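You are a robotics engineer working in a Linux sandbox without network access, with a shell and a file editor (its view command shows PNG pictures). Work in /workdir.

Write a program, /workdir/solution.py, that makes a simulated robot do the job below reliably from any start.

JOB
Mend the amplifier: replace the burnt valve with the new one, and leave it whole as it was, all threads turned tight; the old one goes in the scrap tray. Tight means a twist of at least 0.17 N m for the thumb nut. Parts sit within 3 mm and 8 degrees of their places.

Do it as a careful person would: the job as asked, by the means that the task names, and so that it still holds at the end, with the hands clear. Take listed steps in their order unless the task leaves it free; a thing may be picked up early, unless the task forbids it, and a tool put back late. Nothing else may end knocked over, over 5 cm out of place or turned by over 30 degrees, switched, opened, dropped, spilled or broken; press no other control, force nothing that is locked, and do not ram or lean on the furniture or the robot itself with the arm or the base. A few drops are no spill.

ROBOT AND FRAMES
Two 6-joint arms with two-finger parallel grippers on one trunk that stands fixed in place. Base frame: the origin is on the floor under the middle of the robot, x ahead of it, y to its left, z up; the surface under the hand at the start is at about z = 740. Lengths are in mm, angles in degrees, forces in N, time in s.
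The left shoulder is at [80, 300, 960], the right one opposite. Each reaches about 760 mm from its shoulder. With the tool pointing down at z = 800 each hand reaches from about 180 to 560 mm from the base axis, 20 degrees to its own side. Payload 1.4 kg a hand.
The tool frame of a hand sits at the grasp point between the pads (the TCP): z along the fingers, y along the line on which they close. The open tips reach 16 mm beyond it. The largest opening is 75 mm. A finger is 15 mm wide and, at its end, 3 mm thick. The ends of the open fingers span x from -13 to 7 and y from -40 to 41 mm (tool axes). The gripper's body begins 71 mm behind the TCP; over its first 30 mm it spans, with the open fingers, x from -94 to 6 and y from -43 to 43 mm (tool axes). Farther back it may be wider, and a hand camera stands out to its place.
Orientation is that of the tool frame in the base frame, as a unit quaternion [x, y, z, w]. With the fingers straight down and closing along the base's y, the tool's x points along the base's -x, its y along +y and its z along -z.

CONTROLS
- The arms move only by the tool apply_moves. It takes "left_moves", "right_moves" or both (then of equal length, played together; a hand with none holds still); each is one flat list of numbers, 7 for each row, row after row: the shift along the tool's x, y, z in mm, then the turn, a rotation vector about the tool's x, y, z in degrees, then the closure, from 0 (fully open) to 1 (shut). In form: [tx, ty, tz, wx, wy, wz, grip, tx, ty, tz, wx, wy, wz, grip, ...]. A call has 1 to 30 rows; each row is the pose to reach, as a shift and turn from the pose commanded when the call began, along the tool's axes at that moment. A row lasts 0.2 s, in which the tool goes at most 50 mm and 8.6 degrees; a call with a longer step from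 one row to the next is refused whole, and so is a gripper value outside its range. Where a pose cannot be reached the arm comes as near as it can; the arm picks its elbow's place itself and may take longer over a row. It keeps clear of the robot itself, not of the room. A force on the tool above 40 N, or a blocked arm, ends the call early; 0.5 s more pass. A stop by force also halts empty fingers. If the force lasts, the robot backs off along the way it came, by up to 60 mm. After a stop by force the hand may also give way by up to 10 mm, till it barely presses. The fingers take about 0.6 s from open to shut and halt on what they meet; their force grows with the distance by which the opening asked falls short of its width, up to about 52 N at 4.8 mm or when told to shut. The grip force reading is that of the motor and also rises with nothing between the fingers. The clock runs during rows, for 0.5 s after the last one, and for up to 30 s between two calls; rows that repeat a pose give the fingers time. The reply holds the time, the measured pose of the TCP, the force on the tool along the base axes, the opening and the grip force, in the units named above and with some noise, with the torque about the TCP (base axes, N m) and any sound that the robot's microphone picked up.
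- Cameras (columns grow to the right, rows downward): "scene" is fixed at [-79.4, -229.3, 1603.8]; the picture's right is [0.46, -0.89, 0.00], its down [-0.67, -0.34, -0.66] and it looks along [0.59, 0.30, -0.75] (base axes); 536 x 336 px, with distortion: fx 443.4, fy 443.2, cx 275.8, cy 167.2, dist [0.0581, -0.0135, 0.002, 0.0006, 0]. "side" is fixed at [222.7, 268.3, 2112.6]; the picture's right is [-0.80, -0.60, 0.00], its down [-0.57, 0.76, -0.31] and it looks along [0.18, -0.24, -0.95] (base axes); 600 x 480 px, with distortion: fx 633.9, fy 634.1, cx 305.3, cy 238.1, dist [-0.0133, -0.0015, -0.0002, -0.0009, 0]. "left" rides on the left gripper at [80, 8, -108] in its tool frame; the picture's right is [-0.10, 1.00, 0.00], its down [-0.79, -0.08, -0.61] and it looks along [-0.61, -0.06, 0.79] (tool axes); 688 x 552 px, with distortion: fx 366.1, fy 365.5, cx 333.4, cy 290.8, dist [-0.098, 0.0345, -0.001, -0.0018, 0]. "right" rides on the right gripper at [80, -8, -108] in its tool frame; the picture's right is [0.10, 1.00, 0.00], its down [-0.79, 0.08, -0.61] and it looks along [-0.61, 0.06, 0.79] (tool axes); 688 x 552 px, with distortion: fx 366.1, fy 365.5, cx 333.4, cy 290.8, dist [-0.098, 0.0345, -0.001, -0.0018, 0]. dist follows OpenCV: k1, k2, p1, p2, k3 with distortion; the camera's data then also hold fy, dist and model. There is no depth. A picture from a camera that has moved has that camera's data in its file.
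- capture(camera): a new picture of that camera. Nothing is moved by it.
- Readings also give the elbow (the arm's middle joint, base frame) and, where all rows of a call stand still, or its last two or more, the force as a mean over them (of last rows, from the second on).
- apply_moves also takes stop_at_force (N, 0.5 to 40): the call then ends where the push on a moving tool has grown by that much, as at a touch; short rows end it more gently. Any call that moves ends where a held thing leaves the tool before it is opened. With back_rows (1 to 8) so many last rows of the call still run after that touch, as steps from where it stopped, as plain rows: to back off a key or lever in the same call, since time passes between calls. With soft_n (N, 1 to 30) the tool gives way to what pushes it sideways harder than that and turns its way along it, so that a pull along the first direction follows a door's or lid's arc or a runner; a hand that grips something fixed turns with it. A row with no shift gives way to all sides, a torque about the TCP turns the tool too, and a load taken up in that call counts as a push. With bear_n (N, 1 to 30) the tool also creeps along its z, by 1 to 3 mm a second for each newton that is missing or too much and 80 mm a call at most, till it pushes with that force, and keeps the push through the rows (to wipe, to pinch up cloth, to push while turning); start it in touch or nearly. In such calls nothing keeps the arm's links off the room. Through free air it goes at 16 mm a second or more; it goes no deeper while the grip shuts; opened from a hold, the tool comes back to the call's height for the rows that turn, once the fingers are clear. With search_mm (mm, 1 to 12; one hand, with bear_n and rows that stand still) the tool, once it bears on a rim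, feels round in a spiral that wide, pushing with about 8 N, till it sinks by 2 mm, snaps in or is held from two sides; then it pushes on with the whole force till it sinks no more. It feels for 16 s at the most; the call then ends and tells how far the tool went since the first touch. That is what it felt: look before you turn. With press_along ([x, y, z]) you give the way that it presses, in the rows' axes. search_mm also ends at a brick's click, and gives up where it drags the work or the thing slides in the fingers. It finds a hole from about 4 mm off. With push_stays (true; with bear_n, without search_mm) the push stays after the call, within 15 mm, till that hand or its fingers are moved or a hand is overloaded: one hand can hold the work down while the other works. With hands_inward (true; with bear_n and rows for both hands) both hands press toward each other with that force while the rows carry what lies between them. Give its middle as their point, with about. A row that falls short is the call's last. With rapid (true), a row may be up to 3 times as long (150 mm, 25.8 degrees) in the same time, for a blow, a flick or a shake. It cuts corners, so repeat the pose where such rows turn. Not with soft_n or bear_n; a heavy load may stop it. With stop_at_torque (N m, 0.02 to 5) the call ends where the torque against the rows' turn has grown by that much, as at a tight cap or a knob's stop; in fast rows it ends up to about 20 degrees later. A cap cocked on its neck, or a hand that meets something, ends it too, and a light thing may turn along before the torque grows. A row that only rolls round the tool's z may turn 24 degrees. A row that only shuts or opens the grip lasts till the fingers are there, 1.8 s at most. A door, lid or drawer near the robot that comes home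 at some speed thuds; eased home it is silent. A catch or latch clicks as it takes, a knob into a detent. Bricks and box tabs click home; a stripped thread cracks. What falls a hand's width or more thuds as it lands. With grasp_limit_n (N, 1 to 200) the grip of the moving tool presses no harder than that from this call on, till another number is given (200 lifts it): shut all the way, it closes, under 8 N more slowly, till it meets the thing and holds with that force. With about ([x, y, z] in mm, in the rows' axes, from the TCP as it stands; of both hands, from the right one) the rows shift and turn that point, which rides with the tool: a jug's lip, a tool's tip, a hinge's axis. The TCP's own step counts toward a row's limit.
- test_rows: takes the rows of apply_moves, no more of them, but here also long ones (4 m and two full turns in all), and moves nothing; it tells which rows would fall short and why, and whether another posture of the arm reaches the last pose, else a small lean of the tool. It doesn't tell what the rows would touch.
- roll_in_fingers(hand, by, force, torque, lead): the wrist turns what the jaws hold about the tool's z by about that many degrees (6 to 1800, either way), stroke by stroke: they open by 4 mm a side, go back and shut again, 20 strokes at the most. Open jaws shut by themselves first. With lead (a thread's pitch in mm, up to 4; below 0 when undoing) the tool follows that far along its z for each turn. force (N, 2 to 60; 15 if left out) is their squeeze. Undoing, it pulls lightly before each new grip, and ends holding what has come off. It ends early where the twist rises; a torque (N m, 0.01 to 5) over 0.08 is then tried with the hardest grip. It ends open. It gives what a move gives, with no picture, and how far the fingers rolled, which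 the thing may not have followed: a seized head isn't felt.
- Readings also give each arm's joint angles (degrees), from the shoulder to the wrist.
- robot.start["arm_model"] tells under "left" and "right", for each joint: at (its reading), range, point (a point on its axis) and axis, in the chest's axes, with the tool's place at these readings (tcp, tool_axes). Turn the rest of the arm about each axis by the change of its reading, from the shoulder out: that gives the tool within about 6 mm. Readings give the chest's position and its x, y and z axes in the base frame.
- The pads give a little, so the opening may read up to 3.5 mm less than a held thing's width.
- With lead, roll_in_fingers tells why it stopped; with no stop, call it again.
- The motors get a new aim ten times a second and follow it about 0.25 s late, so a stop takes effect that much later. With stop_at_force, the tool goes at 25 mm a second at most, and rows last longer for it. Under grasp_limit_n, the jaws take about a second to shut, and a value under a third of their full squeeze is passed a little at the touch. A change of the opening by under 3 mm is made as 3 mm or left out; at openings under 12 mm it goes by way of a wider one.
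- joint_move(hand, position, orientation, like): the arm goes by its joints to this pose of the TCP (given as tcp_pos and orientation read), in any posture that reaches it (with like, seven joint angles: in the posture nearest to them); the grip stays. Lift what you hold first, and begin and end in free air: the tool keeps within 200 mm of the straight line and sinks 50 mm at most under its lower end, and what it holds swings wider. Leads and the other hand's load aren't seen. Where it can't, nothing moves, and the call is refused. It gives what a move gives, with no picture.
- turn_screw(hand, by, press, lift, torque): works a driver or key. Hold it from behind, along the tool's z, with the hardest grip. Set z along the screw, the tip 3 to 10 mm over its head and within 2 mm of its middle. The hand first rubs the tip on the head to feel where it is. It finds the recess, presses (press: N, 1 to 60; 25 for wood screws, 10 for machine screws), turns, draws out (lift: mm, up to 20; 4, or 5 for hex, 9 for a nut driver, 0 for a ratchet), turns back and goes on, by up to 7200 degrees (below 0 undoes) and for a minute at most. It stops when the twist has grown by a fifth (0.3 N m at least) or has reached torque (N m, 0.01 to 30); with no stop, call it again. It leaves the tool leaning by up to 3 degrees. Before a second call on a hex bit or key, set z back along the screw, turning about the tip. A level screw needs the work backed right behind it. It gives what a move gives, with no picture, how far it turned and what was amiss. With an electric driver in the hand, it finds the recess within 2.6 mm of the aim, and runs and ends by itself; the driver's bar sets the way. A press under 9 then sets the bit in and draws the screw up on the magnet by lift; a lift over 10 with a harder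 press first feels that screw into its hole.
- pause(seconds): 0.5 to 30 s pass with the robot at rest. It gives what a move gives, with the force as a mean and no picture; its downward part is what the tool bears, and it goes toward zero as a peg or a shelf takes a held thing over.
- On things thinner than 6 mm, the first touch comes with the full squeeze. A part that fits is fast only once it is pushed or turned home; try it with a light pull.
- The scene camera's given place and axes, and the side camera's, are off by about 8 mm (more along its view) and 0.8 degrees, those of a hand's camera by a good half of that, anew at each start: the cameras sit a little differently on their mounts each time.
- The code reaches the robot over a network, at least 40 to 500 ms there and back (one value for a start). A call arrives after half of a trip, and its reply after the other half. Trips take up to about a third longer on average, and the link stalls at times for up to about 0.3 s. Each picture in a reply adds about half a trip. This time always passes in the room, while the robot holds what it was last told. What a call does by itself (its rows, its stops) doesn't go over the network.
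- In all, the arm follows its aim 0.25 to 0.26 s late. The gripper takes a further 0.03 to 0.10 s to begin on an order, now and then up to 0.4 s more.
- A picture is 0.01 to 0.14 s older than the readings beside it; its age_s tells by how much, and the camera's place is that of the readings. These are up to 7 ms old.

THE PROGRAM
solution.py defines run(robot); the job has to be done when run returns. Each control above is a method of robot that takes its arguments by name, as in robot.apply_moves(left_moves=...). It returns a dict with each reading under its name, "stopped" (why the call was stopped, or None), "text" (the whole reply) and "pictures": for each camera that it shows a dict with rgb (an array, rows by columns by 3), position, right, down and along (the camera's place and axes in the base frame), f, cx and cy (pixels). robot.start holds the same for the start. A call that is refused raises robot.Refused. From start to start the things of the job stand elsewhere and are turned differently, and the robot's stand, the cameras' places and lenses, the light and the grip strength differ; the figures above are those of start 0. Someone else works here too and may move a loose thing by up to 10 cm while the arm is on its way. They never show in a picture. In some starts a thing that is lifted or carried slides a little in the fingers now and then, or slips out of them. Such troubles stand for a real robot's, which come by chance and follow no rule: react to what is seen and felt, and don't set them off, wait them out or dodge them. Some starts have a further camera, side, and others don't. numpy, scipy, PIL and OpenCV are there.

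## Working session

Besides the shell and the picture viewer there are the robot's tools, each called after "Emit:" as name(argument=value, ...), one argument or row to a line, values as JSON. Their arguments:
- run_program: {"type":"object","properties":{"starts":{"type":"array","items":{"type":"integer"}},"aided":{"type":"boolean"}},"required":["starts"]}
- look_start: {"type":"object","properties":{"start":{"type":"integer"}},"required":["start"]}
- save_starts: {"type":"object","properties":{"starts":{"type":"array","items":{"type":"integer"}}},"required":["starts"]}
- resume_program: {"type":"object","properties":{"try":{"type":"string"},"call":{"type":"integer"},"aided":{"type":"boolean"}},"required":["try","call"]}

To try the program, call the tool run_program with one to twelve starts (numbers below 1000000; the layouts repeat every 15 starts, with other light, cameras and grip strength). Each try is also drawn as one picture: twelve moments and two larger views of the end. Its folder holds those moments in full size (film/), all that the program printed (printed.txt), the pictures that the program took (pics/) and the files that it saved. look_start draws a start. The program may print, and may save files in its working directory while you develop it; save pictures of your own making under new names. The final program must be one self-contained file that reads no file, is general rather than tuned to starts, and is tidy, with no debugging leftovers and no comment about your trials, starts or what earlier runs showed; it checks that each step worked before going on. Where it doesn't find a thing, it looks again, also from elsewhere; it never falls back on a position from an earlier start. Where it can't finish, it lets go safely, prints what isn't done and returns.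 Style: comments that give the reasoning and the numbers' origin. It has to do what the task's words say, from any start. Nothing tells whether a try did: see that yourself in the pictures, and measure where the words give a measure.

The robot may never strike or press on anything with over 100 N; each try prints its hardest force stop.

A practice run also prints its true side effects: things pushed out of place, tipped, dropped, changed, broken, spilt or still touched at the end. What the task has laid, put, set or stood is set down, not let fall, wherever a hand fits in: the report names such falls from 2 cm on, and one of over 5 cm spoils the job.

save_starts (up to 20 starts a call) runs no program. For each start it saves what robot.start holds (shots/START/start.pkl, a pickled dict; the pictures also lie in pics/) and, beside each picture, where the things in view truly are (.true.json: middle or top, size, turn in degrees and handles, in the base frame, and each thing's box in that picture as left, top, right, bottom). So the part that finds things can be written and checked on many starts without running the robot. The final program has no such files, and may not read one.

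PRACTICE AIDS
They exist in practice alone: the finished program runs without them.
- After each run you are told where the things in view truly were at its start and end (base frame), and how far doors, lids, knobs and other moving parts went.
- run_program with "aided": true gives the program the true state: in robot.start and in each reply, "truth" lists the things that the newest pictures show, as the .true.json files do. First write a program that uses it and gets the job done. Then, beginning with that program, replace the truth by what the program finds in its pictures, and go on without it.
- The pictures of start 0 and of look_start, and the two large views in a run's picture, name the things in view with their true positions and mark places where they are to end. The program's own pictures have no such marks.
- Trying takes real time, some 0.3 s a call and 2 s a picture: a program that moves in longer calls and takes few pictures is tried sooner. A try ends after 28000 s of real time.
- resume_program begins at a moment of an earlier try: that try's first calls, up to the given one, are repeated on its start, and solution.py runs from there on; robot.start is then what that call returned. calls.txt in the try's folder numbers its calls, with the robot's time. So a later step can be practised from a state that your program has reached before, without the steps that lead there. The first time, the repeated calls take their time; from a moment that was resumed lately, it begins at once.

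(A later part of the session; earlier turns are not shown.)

```bash
cd /workdir; cat src/60_nuts.py src/40_parts.py
```

```text
    # -- the nuts
    # The far nut is out of reach with the fingers straight down, so they are pitched forward and the
    # hand swings about the stud in strokes.

    NUT_POINT = np.array([-0.5, 0, 10])    # between the tips, which then stay 2.5 mm above the cage
    NUT_PITCH = 20
    NUT_FORCE = 25

    def nut_hold(self, head, yaw):
        return tool_at(head, attitude(self.outward(head) + yaw, self.NUT_PITCH), self.NUT_POINT)

    def swing(self, head):
        """Half the widest stroke that the joints allow."""
        for half in range(90, 20, -5):
            poses = [self.nut_hold(head + dz * UP, yaw) for yaw in np.linspace(-half, half, 9) for dz in (0, 35)]
            if slack(self.arm.joints_for(poses)).min() > 4:
                return half
        raise Trouble("a nut is out of reach")

    def sweep(self, head, start, end, lift=lambda share: 0):
        """Poses of a stroke; lift gives the height over the head for each share of it."""
        shares = np.linspace(0, 1, int(abs(end - start) / 7.5) + 2)[1:]
        return [self.nut_hold(head + lift(s) * UP, start + s * (end - start)) for s in shares]

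    def reach_nut(self, nut, end):
        """Bring the open fingers round a nut on its stud, at one end (1 or -1) of the strokes.
        Returns the nut's head and the yaw there."""
        head = apply(nut.pose, NUT_HEAD)
        yaw = end * self.swing(head)
        self.arm.open_to(nut.opening)
        self.travel(self.nut_hold(head + 35 * UP, yaw))
        view = self.look()
        nut.pose = self.near_chassis(view, apply(inv(self.amp), head)) @ inv(self.amp) @ nut.pose
        if found := self.match(view, [nut], [0.4, 0.4, 1, 0, 0, 0], head):
            nut.pose = found.motion @ nut.pose
        head = apply(nut.pose, NUT_HEAD)
        self.arm.approach(self.nut_hold(head, yaw), self.NUT_POINT, level=1.5, turn=3)
        return head, yaw

    def grip_nut(self, nut, force):
        if abs(self.arm.grip(force) - nut.width) > 2.5:
            raise Trouble("the fingers missed a nut")

    def swing_back(self, nut, head, yaw):
        """Open and go back to the stroke's start, a little higher so that the tips don't drag."""
        self.arm.open_to(nut.opening)
        self.arm.follow(self.sweep(head, -yaw, yaw, lambda s: min(4, 20 * (1 - s))))
        self.arm.settle(self.nut_hold(head, yaw), self.NUT_POINT, level=2, height=3, turn=3, tries=3)

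    def comes_off(self, head, start, end):
        """A stroke that ends with a pull of 9 mm.  On its thread the nut lets the hand follow by 3."""
        arm = self.arm
        low = np.r_[head[:2], apply(arm.pose, self.NUT_POINT)[2]]
        pull = [self.nut_hold(low + dz * UP, end) for dz in (3, 6, 9)]
        arm.follow(self.sweep(low, start, end) + pull, learn=False)
        LOG("stroke", apply(arm.pose, self.NUT_POINT) - low, arm.opening)
        return apply(arm.pose, self.NUT_POINT)[2] > low[2] + 5

    def unscrew(self, nut):
        head, yaw = self.reach_nut(nut, -1)
        # The thread has a pitch of 1 mm and lets go after a little over six turns.
        for _ in range(9 * 180 // -yaw):
            self.grip_nut(nut, self.NUT_FORCE)
            if self.comes_off(head, yaw, -yaw):
                nut.pose = frame(apply(self.arm.pose, self.NUT_POINT) - NUT_HEAD)
                self.take(nut)
                self.seats = [nut.pose]
                return self.rise(20)
            head[2] -= yaw / 180
            nut.pose = raised(nut.pose, -yaw / 180)
            self.swing_back(nut, head, yaw)
        raise Trouble("a nut doesn't come off")

    def pick_nut(self, nut):
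        if nut not in self.things:
            self.locate(nut)
        holds = turned(np.eye(4), 10) @ tool_at(NUT_HEAD, attitude(0, self.NUT_PITCH), self.NUT_POINT)
        self.pick(nut, holds[self.rate(nut.pose @ holds, nut, 30).argmax()], 40, turn=0)
        self.rise(25)

    def remove_nut(self, nut, side):
        if self.seated(nut, self.stud(side)):
            self.unscrew(nut)
        elif not self.held:
            self.pick_nut(nut)
        self.check_grasp()
        rests = [frame(p) for p in apply(self.amp, NUT_RESTS)
                 if all(norm(p - other.pose[:3, 3]) > 40 for other in self.nuts if other is not nut)]
        self.set_down(self.best_place(nut, self.grasp, turned(rests, 10), 30)[1])
        self.confirm(nut, 2, 0)
        LOG("  parked", TRUE(self, nut))

    def start_nut(self, nut, side):
        """Take a nut from where it waits, slip it over a stud and turn it onto the thread."""
        arm = self.arm
        if not self.held:
            self.pick_nut(nut)
        seat = raised(self.stud(side), THREAD)
        seat = seat @ placed(0, 0, self.outward(seat[:, 3]) + 180 - bearing((seat @ inv(self.grasp))[:2, 0]))
        self.travel(raised(seat, STUD_LEAD + 25) @ inv(self.grasp))
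        arm.line(raised(seat, STUD_LEAD + 14) @ inv(self.grasp), step=3)
        view = self.check_grasp(plain=0)
        seat = self.near_chassis(view, (side * STUD_X, 0, STUD_TOP)) @ inv(self.amp) @ seat
        self.insert(seat, STUD_LEAD, (0, 0, 0), play=0.8)
        self.lower(seat)
        head, end = apply(arm.pose, self.NUT_POINT), -self.swing(apply(seat, NUT_HEAD))
        arm.follow(self.sweep(head, 0, end + 5), learn=False)
        self.press(-nut.weight)
        if self.comes_off(head, end + 5, end):
            raise Trouble("a nut doesn't take the thread")
        self.let_go()
        nut.pose = raised(self.stud(side), THREAD + end / 360)
        self.back_off()

    def screw_down(self, nut):
        """Run a nut down and tighten it, till the twist is 0.28 N m above that of the free strokes.
        That is the 0.17 N m asked for and well over twice the scatter of the joints' friction.
        The fingers slip round the knurled head at about 0.01 N m for each newton of grip, which
        limits the twist; it swells and ebbs every 30 degrees, so it is read every 8."""
        arm = self.arm
        head, yaw = self.reach_nut(nut, 1)
        free, force, down = [], 40, self.amp[2, 3] + CAGE_TOP
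        for _ in range(10 * 180 // yaw):
            near = nut.pose[2, 3] < down + 2 and len(free) >= 3
            self.grip_nut(nut, force if near else 20)
            marks = np.r_[yaw, np.arange(32 * near, -1, -8) - yaw]
            for start, end in zip(marks, marks[1:]):
                arm.follow(self.sweep(head, start, end), learn=False)
                if not near:
                    free.append(arm.twist)
                twist = arm.twist - np.median(free)
                LOG("  down", end, force, nut.pose[2, 3], apply(arm.pose, self.NUT_POINT) - head, arm.opening, twist, TRUE(self, nut))
                if near and twist >= 0.28:
                    arm.relax()
                    arm.open_to(nut.opening)
                    nut.pose = raised(nut.pose, down - nut.pose[2, 3])
                    self.back_off()
                    return print("a nut is tight at %.2f N m" % twist)
                force += 2 * (near and twist > 0.1)
            drop = min(yaw / 180, nut.pose[2, 3] - down)
            head[2] -= drop
            nut.pose = raised(nut.pose, -drop)
            self.swing_back(nut, head, yaw)
        raise Trouble("a nut doesn't get tight")

    def replace_nut(self, nut, side):
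        if not self.seated(nut, self.stud(side)):
            self.start_nut(nut, side)
        self.screw_down(nut)

    # -- the cage
    # Its lower edge has to rise 109 mm to clear the studs.

    CAGE_LIFT = 125

    def cage_holds(self):
        tilts = np.array([(end, pitch, lean) for end in (0, 180) for pitch in range(-10, 51, 10) for lean in range(-30, 31, 10)])
        holds = [tool_at(HANDLE, attitude(*tilt), (-2, 0, 6)) for tilt in tilts]
        return np.array(holds)[:, None], norm(tilts[:, 1:] * (1, 1.5), axis=1) / 150

    def cage_places(self):
        """Free places in front of the amplifier; the narrower, the more they cost."""
        places = np.array([self.room @ placed(x, y, yaw, TABLE - DECK) for x in range(-150, 200, 25)
                           for y in range(-270, -100, 20) for yaw in range(-60, 61, 15)])
        gaps = self.free_places(self.cage, places)
        LOG("  cage places", np.sort(gaps)[::-1][[0, 20, 100]])
        good = np.argsort(-gaps)[:150]
        good = good[gaps[good] > 20]
        if not len(good):
            raise Trouble("no room for the cage")
        return places[good], np.maximum(60 - gaps[good], 0) / 60

    def carry_cage(self, place):
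        """Straight up from where it is, and level across to above a place."""
        arm, top = self.arm, self.amp[2, 3] + self.CAGE_LIFT
        start = arm.pose @ self.grasp
        arm.line(raised(start, top - start[2, 3]) @ inv(self.grasp), step=7, learn=False)
        arm.line(raised(place, top - place[2, 3]) @ inv(self.grasp), step=15, learn=False)

    def remove_cage(self):
        cage, lifts = self.cage, (self.CAGE_LIFT, self.CAGE_LIFT + DECK - TABLE)
        if self.seated(cage, self.amp):
            self.note_bare(self.view_of(apply(self.room, (0, -190, TABLE)), reach=(260, 360)))
            places, costs = self.cage_places()
            merit, hold = self.best_hold(cage, *self.cage_holds(), places, lifts, costs)
            if merit < -0.9:
                raise Trouble("no grip on the cage")
            self.pick(cage, hold, 50, turn=0.6)
        elif not self.held:
            return self.locate(cage)
        places, costs = self.cage_places()
        place = self.best_place(cage, self.grasp, places, lifts[1], costs)[1]
        LOG("  cage place", apply(inv(self.amp), place[:3, 3]), wrap(bearing(place[:2, 0]) - bearing(self.amp[:2, 0])))
        self.carry_cage(place)
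        self.arm.line(raised(place, 30) @ inv(self.grasp), step=15, learn=False)
        self.set_down(place)
        self.confirm(cage, 2, 1)
        LOG("  parked", TRUE(self, cage))

    def replace_cage(self):
        cage, arm = self.cage, self.arm
        if self.seated(cage, self.amp):
            return self.confirm(cage, 1, 0.3)
        if not self.held:
            if cage not in self.things:
                self.locate(cage)
            lifts = self.CAGE_LIFT + DECK - TABLE, self.CAGE_LIFT
            merit, hold = self.best_hold(cage, *self.cage_holds(), self.amp[None], lifts)
            if merit < -0.9:
                raise Trouble("no grip on the cage")
            # The cage will hide the chassis, so measure that first, from where the hand is going to be.
            arm.open_to(FULL_OPENING)
            self.travel(raised(self.amp, 25) @ hold)
            self.shift_amplifier(self.near_chassis(self.look(), (0, 0, 850)))
            self.pick(cage, hold, 50, turn=1)
        self.carry_cage(self.amp)
        self.check_grasp()
        entry = STUD_TOP - CAGE_TOP + 2
        arm.line(raised(self.amp, entry + 12) @ inv(self.grasp), step=6, learn=False)
        self.check_grasp(plain=0)
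        self.insert(self.amp, entry, CAGE_TOP * UP, turn=0.35)
        self.lower(self.amp, 4, within=3)
        self.let_go()
        cage.pose = self.amp
        self.back_off()
        self.confirm(cage, 1, 0.3)
        cage.pose = self.amp
        LOG("  cage on", TRUE(self, cage))

# ---------------------------------------------------------------- the parts
# The amplifier's frame: origin on the floor under the middle socket, x to the right as one faces the
# knobs, y to the back.  All sizes were measured in hand-camera pictures.

DECK = 796.0
CHASSIS = [("red", (-130, 130, -38, 102, 748, 794)), ("cream", (-122.5, 122.5, -38.5, -38, 751.5, 791)),
           ("dark", (-111, -33.3, 58, 86, DECK, 857.5)), ("dark", (40.3, 104, 58, 86, DECK, 845.5)),
           ("steel", (4, 72, 14.8, DECK, 846)),
           (None, (-102, -42, 46, 98, DECK, 850)), (None, (48, 96, 46, 98, DECK, 840)),
           (None, (0, 20, -53, -38, 765, 785)), (None, (48, 68, -53, -38, 765, 785))]
# Under the cage: two posts that end in studs, three sockets with a dot in front, two sound valves.
STUD_X = 101.0
STUD_TOP = 905.0
STUD_LEAD, THREAD = 8.5, 6.5    # a nut slides this far down a stud, and is then screwed down this far
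SOCKET = 799.0
INSIDE = ([("steel", (x, 0, r, z0, z1)) for x in (-STUD_X, STUD_X) for r, z0, z1 in ((4.5, DECK, 888), (3, 888, STUD_TOP))]
          + [("white", (x, 0, 18, DECK, SOCKET)) for x in (-60, 0, 60)]
          + [("white", (x, -22, 1.8, DECK, DECK + 0.1)) for x in (-60, 0, 60)]
          + [(None, (-60, 0, 15.5, SOCKET, 857)), (None, (60, 0, 17, SOCKET, 867))])
# Flat tops of the transformers, where the nuts wait.
NUT_RESTS = [(-95, 72, 857.5), (-49, 72, 857.5), (55, 72, 845.5), (90, 72, 845.5)]

# The cage's frame is the amplifier's when it is in place.
CAGE_TOP = 890.0
HANDLE = np.array([0, 0, 918.0])
CAGE = [("dark", (-113, 113, -31, 31, DECK, CAGE_TOP)), (None, (-45, 45, -5.5, 5.5, CAGE_TOP, 924))]
SLOTS = [("slot", (s * x - 1.8, s * x + 1.8, -19, 19, CAGE_TOP, CAGE_TOP + 0.1))
         for s in (-1, 1) for x in (4, 12, 20, 28, 52, 60, 68, 76, 84)]

# A nut's frame is at the foot of its hub.
NUT = [("brass", (0, 0, 11.85, 5.5, 13.7)), ("bore", (0, 0, 3.25, 13.7, 13.8))]
NUT_HEAD = np.array([0, 0, 10.5])

CLOSED = CHASSIS + CAGE + [("brass", (x, 0, 11.85, CAGE_TOP + 5.5, CAGE_TOP + 13.7)) for x in (-STUD_X, STUD_X)]

# A valve's frame is at the bottom of its base, z toward the dome, the white line on the -y side.
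SPIGOT, PINS = 14.0, 11.0
VALVE_MIDDLE = np.array([0, 0, 32.0])
VALVE_FOOT = [("black", (0, 0, 15.5, 0, 17)), ("black", (0, 0, 3.9, -SPIGOT, 0))]
NEW_VALVE = VALVE_FOOT + [("glass", (0, 0, 14.2, 17, 68)), (None, (0, 0, 12, 68, 77))]
BURNT_VALVE = VALVE_FOOT + [("bore", (0, 0, 14.2, 17, 64)), ("milk", (0, 0, 14.2, 64, 67)),
                            ("milk", (0, 0, 13, 67, 70.5)), ("milk", (0, 0, 10.5, 70.5, 74)), ("milk", (0, 0, 6, 74, 77))]

# The block with a hole in which a valve can stand, and the scrap tray.
STAND_TOP = 760.0
STAND = [("ply", (-28, 28, -28, 28, TABLE, STAND_TOP)), ("hole", (0, 0, 10.5, STAND_TOP, STAND_TOP + 0.1))]
TRAY_SIZE = np.array([85.0, 130.0])
TRAY_FLOOR, TRAY_RIM = 744.0, 766.0
TRAY = ([(None, (x, x + 3, -65, 65, TABLE, TRAY_RIM)) for x in (-42.5, 39.5)]
        + [(None, (-42.5, 42.5, y, y + 3, TABLE, TRAY_RIM)) for y in (-65, 62)]
        + [(None, (-42.5, 42.5, -65, 65, TABLE + 1, TRAY_FLOOR))])

# Of each thing: its solids; the point about which it is fitted; the spacing of its edge points; the
# least share of them that a true match finds; and, if it is carried, the spheres that stand for it,
# its weight, its width in the fingers, the opening with which they come to it and the axis of the
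# round part that they grip.
VALVE = dict(middle=VALVE_MIDDLE, step=1.5, least=0.13, weight=0.4, width=28.5, opening=36, axle=(VALVE_MIDDLE, UP),
             spheres=[((0, 0, -5), 10)] + [((0, 0, z), 15.5) for z in (9, 27, 45, 63)])
MODELS = {
    "chassis": dict(solids=CHASSIS + INSIDE, middle=(0, 0, 830), step=2.5, least=0.15),
    "cage": dict(solids=CAGE + SLOTS, middle=(0, 0, 880), step=3.0, least=0.25, weight=2.85, width=9.5, opening=32,
                 axle=(HANDLE, (1, 0, 0)),
                 spheres=[((x, y, z), 14) for x in np.linspace(-103, 103, 8) for y in (-20, 20) for z in (808, 843, 880)]),
    "nut": dict(solids=NUT, middle=NUT_HEAD, step=1.5, least=0.19, weight=0.3, width=23, opening=36,
                axle=(NUT_HEAD, UP), spheres=[((0, 0, 9), 12)]),
    "new valve": dict(solids=NEW_VALVE, **VALVE),
    "burnt valve": dict(solids=BURNT_VALVE, **VALVE),
    "stand": dict(solids=STAND, middle=(0, 0, STAND_TOP), step=2.0, least=0.15),
    "tray": dict(solids=TRAY, middle=(0, 0, TRAY_RIM), step=3.0),
}


class Thing(Body):
    """A body that the arm has to keep clear of."""

    def __init__(self, name, pose=None):
        self.name = name
        self.__dict__.update(MODELS[name])
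        super().__init__(self.solids, pose, self.step)

    def boxes(self):
        sizes = [s if len(s) == 6 else (s[0] - s[2], s[0] + s[2], s[1] - s[2], s[1] + s[2], s[3], s[4])
                 for _, s in self.solids]
        return [(self.pose, s) for s in sizes if s[5] - s[4] > 3]

    def load(self, grasp):
        """Its spheres in the tool frame; grasp is its pose there."""
        return [(apply(grasp, centre), radius) for centre, radius in self.spheres]

    def room(self, poses, obstacles):
        """Its gap to the obstacles in each of the poses."""
        centres, radii = (np.array(part) for part in zip(*self.spheres))
        points = centres @ poses[..., :3, :3].swapaxes(-1, -2) + poses[..., None, :3, 3]
        return (distance(points, obstacles) - radii).min(-1)


def lying(x, y, yaw):
    """A valve on the table, its dome toward yaw.  The base is wider than the glass, so the dome is lower."""
    return frame((x, y, TABLE + 15.3), rot(z=yaw) @ rot(y=91.4)) @ frame(-VALVE_MIDDLE)


def not_wood(light, red, yellow):
    return red + yellow < -0.5


# How a thing is sought on the table: its pose at a place, its footprint and height, the turns that
# differ, and its colour (by brightness, red over green, green over blue, each less that of the wood).
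SOUGHT = {
    "new valve": (lying, (-32, 36, -14, 14), 15, range(0, 360, 6), not_wood),
    "burnt valve": (lying, (-32, 36, -14, 14), 15, range(0, 360, 6), lambda light, red, yellow: (red + yellow < -0.4) | (light < -0.4)),
    "cage": (lambda *place: placed(*place, TABLE - DECK), (-113, 113, -31, 31), 70, range(0, 180, 4), not_wood),
    "stand": (placed, (-28, 28, -28, 28), 15, range(0, 90, 8), lambda light, red, yellow: (red < -0.1) & (yellow - red > 0.08) & (light > 0)),
}
```

```bash
cd /workdir; cat src/30_arm.py
```

```text
# ---------------------------------------------------------------- the arm

# Spheres round the moving parts; sizes are those of the task's text and of the hand's pictures.
# The shut finger on the +y side is a wedge: at each z of the tool, its far edge (x) and half its thickness.
FINGER_ROWS = [(14.5, -6, 1.5), (8, -10.5, 2.1), (0, -16, 2.7), (-10, -23, 3.5), (-20, -30, 5), (-32, -42, 6.7),
               (-46, -64, 8.7), (-60, -97, 11)]
FINGER_SPHERES = [((x, r, z), r) for z, far, r in FINGER_ROWS for x in np.linspace(6 - r, far + r, 4)]
# The hand and the arm: (frame of the chain, centre, radius).
ARM_SPHERES = ([(6, (x, y, -80), 17) for x in (-78, -56, -32, -8) for y in (-30, 0, 30)]
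               + [(6, (-44, 0, z), 32) for z in (-105, -135, -166)]
               + [(6, (85, 0, -115), 21), (6, (50, 0, -113), 12), (6, (15, 0, -110), 12)]
               + [(3, (74, 0, 55), 42), (3, (0, 0, 0), 45), (3, (30, 0, 45), 38), (2, (0, 0, 0), 55)]
               + [(2, (x, 0, 60), 38) for x in (60, 120, 185)])
# What the hand's camera sees of a finger and of the rail behind it, as corners in the tool frame.
FINGER_CORNERS = [(6, 0, 16), (6, 2.5, 16), (-5, 0, 16), (-5, 2.5, 16), (-50, 0, -40), (-90, 0, -61),
                  (-90, 24, -61), (4, 24, -61), (4, 0, -61), (4, 18, -38), (4, 0, -75), (4, 24, -75)]
FINGER_TIP = np.array([6.0, 1.8, 16.0])
FULL_OPENING = 75.0


def box_distance(points, pose, box):
    """Signed distance of points from a box."""
    p, spans = apply(inv(pose), points), np.reshape(box, (3, 2))
    d = np.maximum(spans[:, 0] - p, p - spans[:, 1])
    return norm(np.maximum(d, 0), axis=-1) + np.minimum(d.max(-1), 0)


def distance(points, obstacles):
    """Distance of points from the nearest of the obstacles (pose, box); what is beyond 120 mm doesn't matter."""
    least = np.full(points.shape[:-1], 120.0)
    for pose, box in obstacles:
        spans = np.reshape(box, (3, 2))
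        offset = points - apply(pose, spans.mean(1))
        near = np.einsum("...i,...i->...", offset, offset) < (np.maximum(least, 0) + norm(np.diff(spans)) / 2) ** 2
        least[near] = np.minimum(least[near], box_distance(points[near], pose, box))
    return least


class Arm:
    """One arm.  Its readings are off by offsets of the joints, of its foot and of the hand, which
    are learnt from pictures; all poses that go in and out of this class are true ones."""

    # Deviations of these offsets (six joints; shift and turn of the foot; of the hand) before any
    # picture: the task names 2 to 6 degrees for the hand, nearly all from the wrist.  The foot's yaw
    # and level place can't be told from the work's place, so they stay zero.
    UNKNOWN = np.array([0.01, 1, 1, 3, 3, 3, 0.01, 0.01, 6, 0.3, 0.8, 0.01, 8, 8, 8, 0.5, 0.5, 0.5])
    # Play of the gears: a joint trails its motor by this much.
    BACKLASH = np.array([0.17, 0.06, 0.03, 0.06, 0.05, 0.06])
    # N m for a radian between aim and joint; they agree with the sag under the cage's weight.
    STIFFNESS = np.array([80, 80, 80, 10, 10, 10.0])
    # Stick and slip make a joint's smallest moves this uncertain.
    JERK = np.array([0.1, 0.2, 0.25, 0.1, 0.08, 0.06])

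    def __init__(self, robot, hand):
        self.robot, self.hand = robot, hand
        self.errors = np.zeros(18)
        self.trail = np.zeros(6)
        self.heard = ""    # the sounds since this was last emptied
        self.read(robot.start)
        self.aim, self.sent = self.q.copy(), None    # sent: the aim with the effort, if it is known
        self.effort = np.zeros(3), np.zeros(3)       # force that the tool is to exert, and where in it
        self.closure = 0.0
        self.load = []    # spheres (centre, radius) of what is held, in the tool frame
        self.given_mount = inv(self.reading) @ View(robot.start["pictures"][hand]).pose
        self.mount = self.given_mount.copy()    # the camera as seen from the real fingers
        # Friction stops each joint this far short of its aim, going down and going up.
        self.dead = np.array([[0.5, 1.2, 0.85, 0.9, 0.75, 0.75]] * 2)

    # -- readings and the error model

    def read(self, reply):
        side, key = SIDE[self.hand], self.hand + "_"
        j = reply[key + "joint angles"]
        joints = np.array([-side * j[0], j[1], j[3] - 90, j[4], side * (j[5] - 90), -side * j[6]])
        self.reading = frame(reply[key + "tcp_pos"], Rotation.from_quat(reply[key + "orientation"]).as_matrix())
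        # The joints are rounded to 0.1 degree, which is up to a millimetre at the tool; its place is
        # read to 0.1 mm.  Least squares gets the best of both.
        model = forward(self.hand, joints)
        weight = 0.03 / np.array([0.1, 0.1, 0.1, 0.05, 0.05, 0.05])
        A = tool_slopes(self.hand, joints) * weight[:, None]
        q = joints + np.linalg.solve(A.T @ A + np.eye(6), A.T @ (weight * motion_of(self.reading @ inv(model), model[:3, 3])))
        if hasattr(self, "q"):
            self.trail = np.clip(self.trail - (q - self.q), -self.BACKLASH, self.BACKLASH)
        self.q, self.reply = q, reply
        self.opening = reply[key + "opening"]
        self.twist = reply[key + "wrist_torque"][2]    # about the vertical, N m
        self.heard += str(reply.get("heard") or "")

    @staticmethod
    def sag(q):
        """What the arm's weight adds to the joints, as measured against pictures: the shoulder and the
        wrist bend with their load, and the wrist's play falls to the loaded side."""
        r = np.radians(q)
        dip, sag = r[..., 1:4].sum(-1), np.zeros_like(r)
        pitch, yaw = np.cos(dip), -np.sin(r[..., 4]) * np.sin(dip)
        sag[..., 1] = 0.25 * np.sin(r[..., 1])
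        sag[..., 3] = 0.36 * pitch + 0.08 * np.tanh(25 * pitch)
        sag[..., 4] = 0.1 * yaw + 0.1 * np.tanh(8 * yaw)
        return sag

    def foot(self, errors):
        return motion(errors[6:12], shoulder(self.hand))

    def camera_pose(self, q, errors):
        return (self.foot(errors) @ forward(self.hand, q + errors[:6] + self.sag(q))
                @ motion(errors[12:]) @ self.given_mount)

    def hand_offset(self):
        return motion(self.errors[12:]) @ self.given_mount @ inv(self.mount)

    def pose_at(self, q):
        return self.camera_pose(q, self.errors) @ inv(self.mount)

    @property
    def joints(self):
        return self.q + self.trail

    @property
    def pose(self):
        return self.pose_at(self.joints)

    def joints_for(self, poses):
        q = inverse(self.hand, inv(self.foot(self.errors)) @ np.asarray(poses) @ inv(self.hand_offset())) - self.errors[:6]
        return q - self.sag(q)

    def look(self):
        """A picture from the hand, placed by the error model, with the hand itself masked."""
        reply = self.robot.capture(camera=self.hand)
        self.heard += str(reply.get("heard") or "")
        view = View(reply["pictures"][self.hand])
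        view.pose = self.camera_pose(self.joints, self.errors)
        pose = self.pose
        for side in (1, -1):
            corners = (np.array(FINGER_CORNERS) + (0, self.opening / 2 + self.closure * 1.5, 0)) * (1, side, 1)
            cv2.fillConvexPoly(view.hidden, cv2.convexHull(np.int32(view.project(apply(pose, corners)))), 1)
        rail = view.project(apply(pose, [(-70, -45, -64), (-70, 45, -64), (0, -45, -62), (0, 45, -62)]))
        view.hidden[int(rail[2:, 1].min()) - 8:] = 1
        margin = 7 if (self.mount != self.given_mount).any() else 45
        view.hidden = cv2.dilate(view.hidden, np.ones((margin, margin), np.uint8))
        return view

    # -- clearance

    def spheres(self, q, opening=None, load=None):
        """Centres (poses x spheres x 3) and radii of the fingers, the arm and the load."""
        half = (self.opening if opening is None else opening) / 2
        parts = [(6, (x, side * (y + half), z), r) for (x, y, z), r in FINGER_SPHERES for side in (1, -1)]
        parts += ARM_SPHERES + [(6, c, r) for c, r in (self.load if load is None else load)]
        frames = self.foot(self.errors) @ chain(self.hand, np.atleast_2d(q) + self.errors[:6])
        frames[:, 6] = frames[:, 6] @ self.hand_offset()
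        index, centres, radii = (np.array(part) for part in zip(*parts))
        spread = np.zeros((len(index), 7, 4))
        spread[np.arange(len(index)), index] = np.c_[centres, np.ones(len(index))]
        return spread.reshape(-1, 28) @ frames[:, :, :3].swapaxes(2, 3).reshape(-1, 28, 3), radii

    def gaps(self, q, obstacles, opening=None, load=None):
        """Gap of each sphere to the obstacles (pose, box) and the table, for each set of joint angles."""
        q = np.atleast_2d(q)
        reached = slack(q) > 1
        centres, radii = self.spheres(q[reached], opening, load)
        gaps = np.full((len(q), len(radii)), -99.0)
        gaps[reached] = np.minimum(distance(centres, obstacles), centres[..., 2] - TABLE) - radii
        return gaps

    def clearance(self, q, obstacles, opening=None):
        return self.gaps(q, obstacles, opening).min(1)

    def merit(self, poses, obstacles, opening):
        """How good poses are to work in: 1 with room to spare; 0 or less with the finger tips 1.5 mm
        from an obstacle, the rest of the fingers 3 mm, the arm 7 mm, or a joint 3 degrees from its limit."""
        q = self.joints_for(poses).reshape(-1, 6)
        gaps = np.split(self.gaps(q, obstacles, opening, []), [len(FINGER_SPHERES), 2 * len(FINGER_SPHERES)], 1)
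        spare = [(gaps[0].min(1) - 1.5) / 2.5, (gaps[1].min(1) - 3) / 4, (gaps[2].min(1) - 7) / 7, (slack(q) - 3) / 5]
        return 1 - np.exp(-np.maximum(spare, -3)).sum(0).reshape(np.shape(poses)[:-2])

    def route(self, goal, obstacles, gap):
        """Joint waypoints to the goal: straight if that is clear, else by the shortest of many detours."""
        start = np.clip(self.q, LOW + 1.5, HIGH - 1.5)
        ends = self.clearance(np.array([start, goal]), obstacles)

        def clear(a, b, first, last):
            # Near its ends a way need not be clearer than these ends are.
            count = int(np.abs(b - a).max() / 2.5) + 2
            s = np.linspace(0, 1, count)
            need = np.minimum.reduce([gap + 0 * s, first - 2 + 1.2 * s * count, last - 2 + 1.2 * (1 - s) * count])
            return (self.clearance(a + s[:, None] * (b - a), obstacles) >= need).all()

        if clear(start, goal, *ends):
            return [goal]
        rng = np.random.default_rng(0)
        weight = np.array([1.5, 1.5, 1.2, 0.7, 0.6, 0.4])
        vias = (start + rng.random((1500, 1)) * (goal - start)
                + rng.normal(size=(1500, 6)) / weight * rng.uniform(4, 30, (1500, 1)))
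        vias = vias[self.clearance(vias, obstacles) > gap + 5]
        vias = vias[np.argsort(norm((vias - start) * weight, axis=1) + norm((vias - goal) * weight, axis=1))]
        outward, inward = [], []
        for via in vias[:150].tolist() + vias[150::4].tolist():
            via = np.array(via)
            out, back = clear(start, via, ends[0], 99), clear(via, goal, 99, ends[1])
            if out and back:
                return [via, goal]
            outward += [via] * int(out)
            inward += [via] * int(back)
        for a in outward[:25]:
            for b in inward[:25]:
                if clear(a, b, 99, 99):
                    return [a, b, goal]
        raise Trouble("no clear way for the arm")

    # -- moving

    def with_effort(self, aim):
        """The joints are springs: set off from the aim by this much, they exert the effort."""
        force, point = self.effort
        torques = np.degrees(tool_slopes(self.hand, aim, point)[:3]).T @ force / 1000
        return np.clip(aim + np.degrees(torques / self.STIFFNESS), LOW + 0.6, HIGH - 0.6)

    def send(self, aims, **options):
        """Play joint aims, one a row.  Steps that are too long for a row are split."""
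        if self.sent is None:
            self.renew_aim()
        poses, last = [], self.sent
        for aim in map(self.with_effort, aims):
            count = 1
            while True:
                part = forward(self.hand, np.linspace(last, aim, count + 1))
                steps = inv(part[:-1]) @ part[1:]
                if norm(steps[:, :3, 3], axis=1).max() < 40 and norm(rotvec(steps), axis=1).max() < 8.3:
                    break
                count += 1
            poses += list(part[1:])
            last = aim
        origin = forward(self.hand, self.sent)
        for first in range(0, len(poses), 30):
            steps = inv(origin) @ np.array(poses[first:first + 30])
            rows = np.c_[steps[:, :3, 3], rotvec(steps), np.full(len(steps), self.closure)]
            self.order(self.robot.apply_moves, **{self.hand + "_moves": rows.ravel().tolist()}, **options)
            origin = poses[first:first + 30][-1]
        self.aim, self.sent = aims[-1], last

    def order(self, control, **arguments):
        try:
            self.read(control(**arguments))
            fault = self.reply["stopped"] or "out of reach" in self.reply["text"] and "out of reach"
        except self.robot.Refused as refusal:
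            fault = refusal
        if fault:
            self.aim, self.sent = self.q.copy(), None
            raise Trouble("the arm stopped: %s" % fault)

    def renew_aim(self):
        """Rows count from the last aim, which is unknown at the start and after a stop: set it anew."""
        here = forward(self.hand, self.q)
        self.sent = self.q.copy()
        self.order(self.robot.joint_move, hand=self.hand, position=here[:3, 3].tolist(),
                   orientation=Rotation.from_matrix(here[:3, :3]).as_quat().tolist(),
                   like=self.reply[self.hand + "_joint angles"])

    @property
    def middle(self):
        """The aim, counted from the joints, that just bears the arm's weight."""
        return (self.dead[1] - self.dead[0]) / 2

    def lead(self, way):
        """How far the aim has to run ahead of joints that move the given way (-1 to 1 each)."""
        return way * np.where(way > 0, self.dead[1], self.dead[0])

    def run_joints(self, path, learn=True, **options):
        """Follow joint angles, with the aim ahead by the friction."""
        path = np.asarray(path)
        if not (slack(path) > -1).all():
            raise Trouble("a pose is out of reach")
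        steps = np.diff(np.vstack([self.joints, path]), axis=0)
        way, trail, aims = np.zeros(6), self.trail, []
        for q, step in zip(path, steps):
            way = np.clip(way + step / 0.12, -1, 1)
            trail = np.clip(trail - step, -self.BACKLASH, self.BACKLASH)
            aims.append(q - trail + self.lead(way))
        before = self.q
        self.send(aims + aims[-1:] * 2, **options)
        if learn:
            for j in np.flatnonzero((np.abs(way) == 1) & (way * (self.q - before) > 0.5)):
                short = np.clip(way[j] * (self.aim[j] - self.q[j]), 0, 2.2)
                self.dead[int(way[j] > 0), j] += 0.25 * (short - self.dead[int(way[j] > 0), j])

    def travel(self, goal, obstacles, gap=15):
        """Go to a pose through free air."""
        goal = self.joints_for(goal)
        if slack(goal) < 0:
            raise Trouble("a pose is out of reach")
        for q in self.route(goal, obstacles, gap):
            # The last bit is taken slowly, so that the joints don't coast past it.
            near = q - (q - self.joints) * min(0.5, 1.5 / max(np.abs(q - self.joints).max(), 1e-6))
            self.run_joints([near, q])

    def follow(self, poses, **options):
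        self.run_joints(self.joints_for(poses), **options)

    def line(self, goal, step=8.0, **options):
        """Go straight to a pose, step mm a row."""
        far = max(norm(goal[:3, 3] - self.pose[:3, 3]) / step, norm(rotvec(goal @ inv(self.pose))) / (0.6 * step))
        self.follow(blend(self.pose, goal, int(far) + 1), **options)

    def approach(self, goal, point=(0, 0, 0), **tolerances):
        """Go straight to a pose near other things.  On a long way the joints may run some
        millimetres past their aim, so the last 6 mm are a move of their own."""
        way = goal[:3, 3] - self.pose[:3, 3]
        if norm(way) > 9:
            self.line(frame(-6 * unit(way)) @ goal)
        self.line(goal, step=2)
        return self.settle(goal, point, **tolerances)

    def settle(self, goal, point=(0, 0, 0), level=0.4, height=1.6, turn=1.0, tries=8):
        """Nudge the tool onto a pose, till the given point of it is within the tolerances."""
        weight = 1 / np.array([level, level, height, turn, turn, turn])
        boost = np.zeros((2, 6))
        for attempt in range(tries + 1):
            miss = weight * motion_of(goal @ inv(self.pose), apply(self.pose, point))
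            if attempt == tries or max(norm(miss[:2]), abs(miss[2]), norm(miss[3:])) < 1:
                break
            # Each joint that moves adds its own jerk, so take the set that is likely to end nearest.
            J = tool_slopes(self.hand, self.q, point) * weight[:, None]
            plans = []
            for bits in range(1, 64):
                A = J * (bits >> np.arange(6) & 1)
                step = np.linalg.solve(A.T @ A + np.diag(0.1 * (A * A).sum(0) + 1e-6), A.T @ miss)
                plans.append((norm(miss - A @ step) ** 2 + norm(A * self.JERK) ** 2, step))
            step = min(plans, key=lambda plan: plan[0])[1]
            way, before = np.sign(step.round(4)), self.q
            step = step + np.abs(way) * (self.trail + way * self.BACKLASH)
            # A steady aim makes a joint stick and then jump.  A push of two rows moves it by about
            # 0.6 of what the push has beyond the friction, and can be as small as needed.
            side = (way > 0).astype(int), np.arange(6)
            push = np.where(way, step / 0.6 + self.lead(way) + way * boost[side], self.middle)
            self.send([before + push] * 2 + [before + step + self.middle] * 2)
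            boost[side] += 0.8 * np.clip(way * (before + step - self.q), -0.3, 0.3)
        LOG("  settle", attempt, miss / weight)
        return attempt < tries

    def relax(self):
        """Take the aim back to where the joints are, so that they push on nothing."""
        self.send([self.q + self.middle])

    def open_to(self, opening):
        self.closure = float(np.clip(1 - opening / FULL_OPENING, 0, 1))
        self.send([self.aim])

    def grip(self, force):
        """Shut with a limited force; returns the opening."""
        self.closure = 1.0
        self.send([self.q + self.middle] * 2, grasp_limit_n=force)
        return self.opening
```

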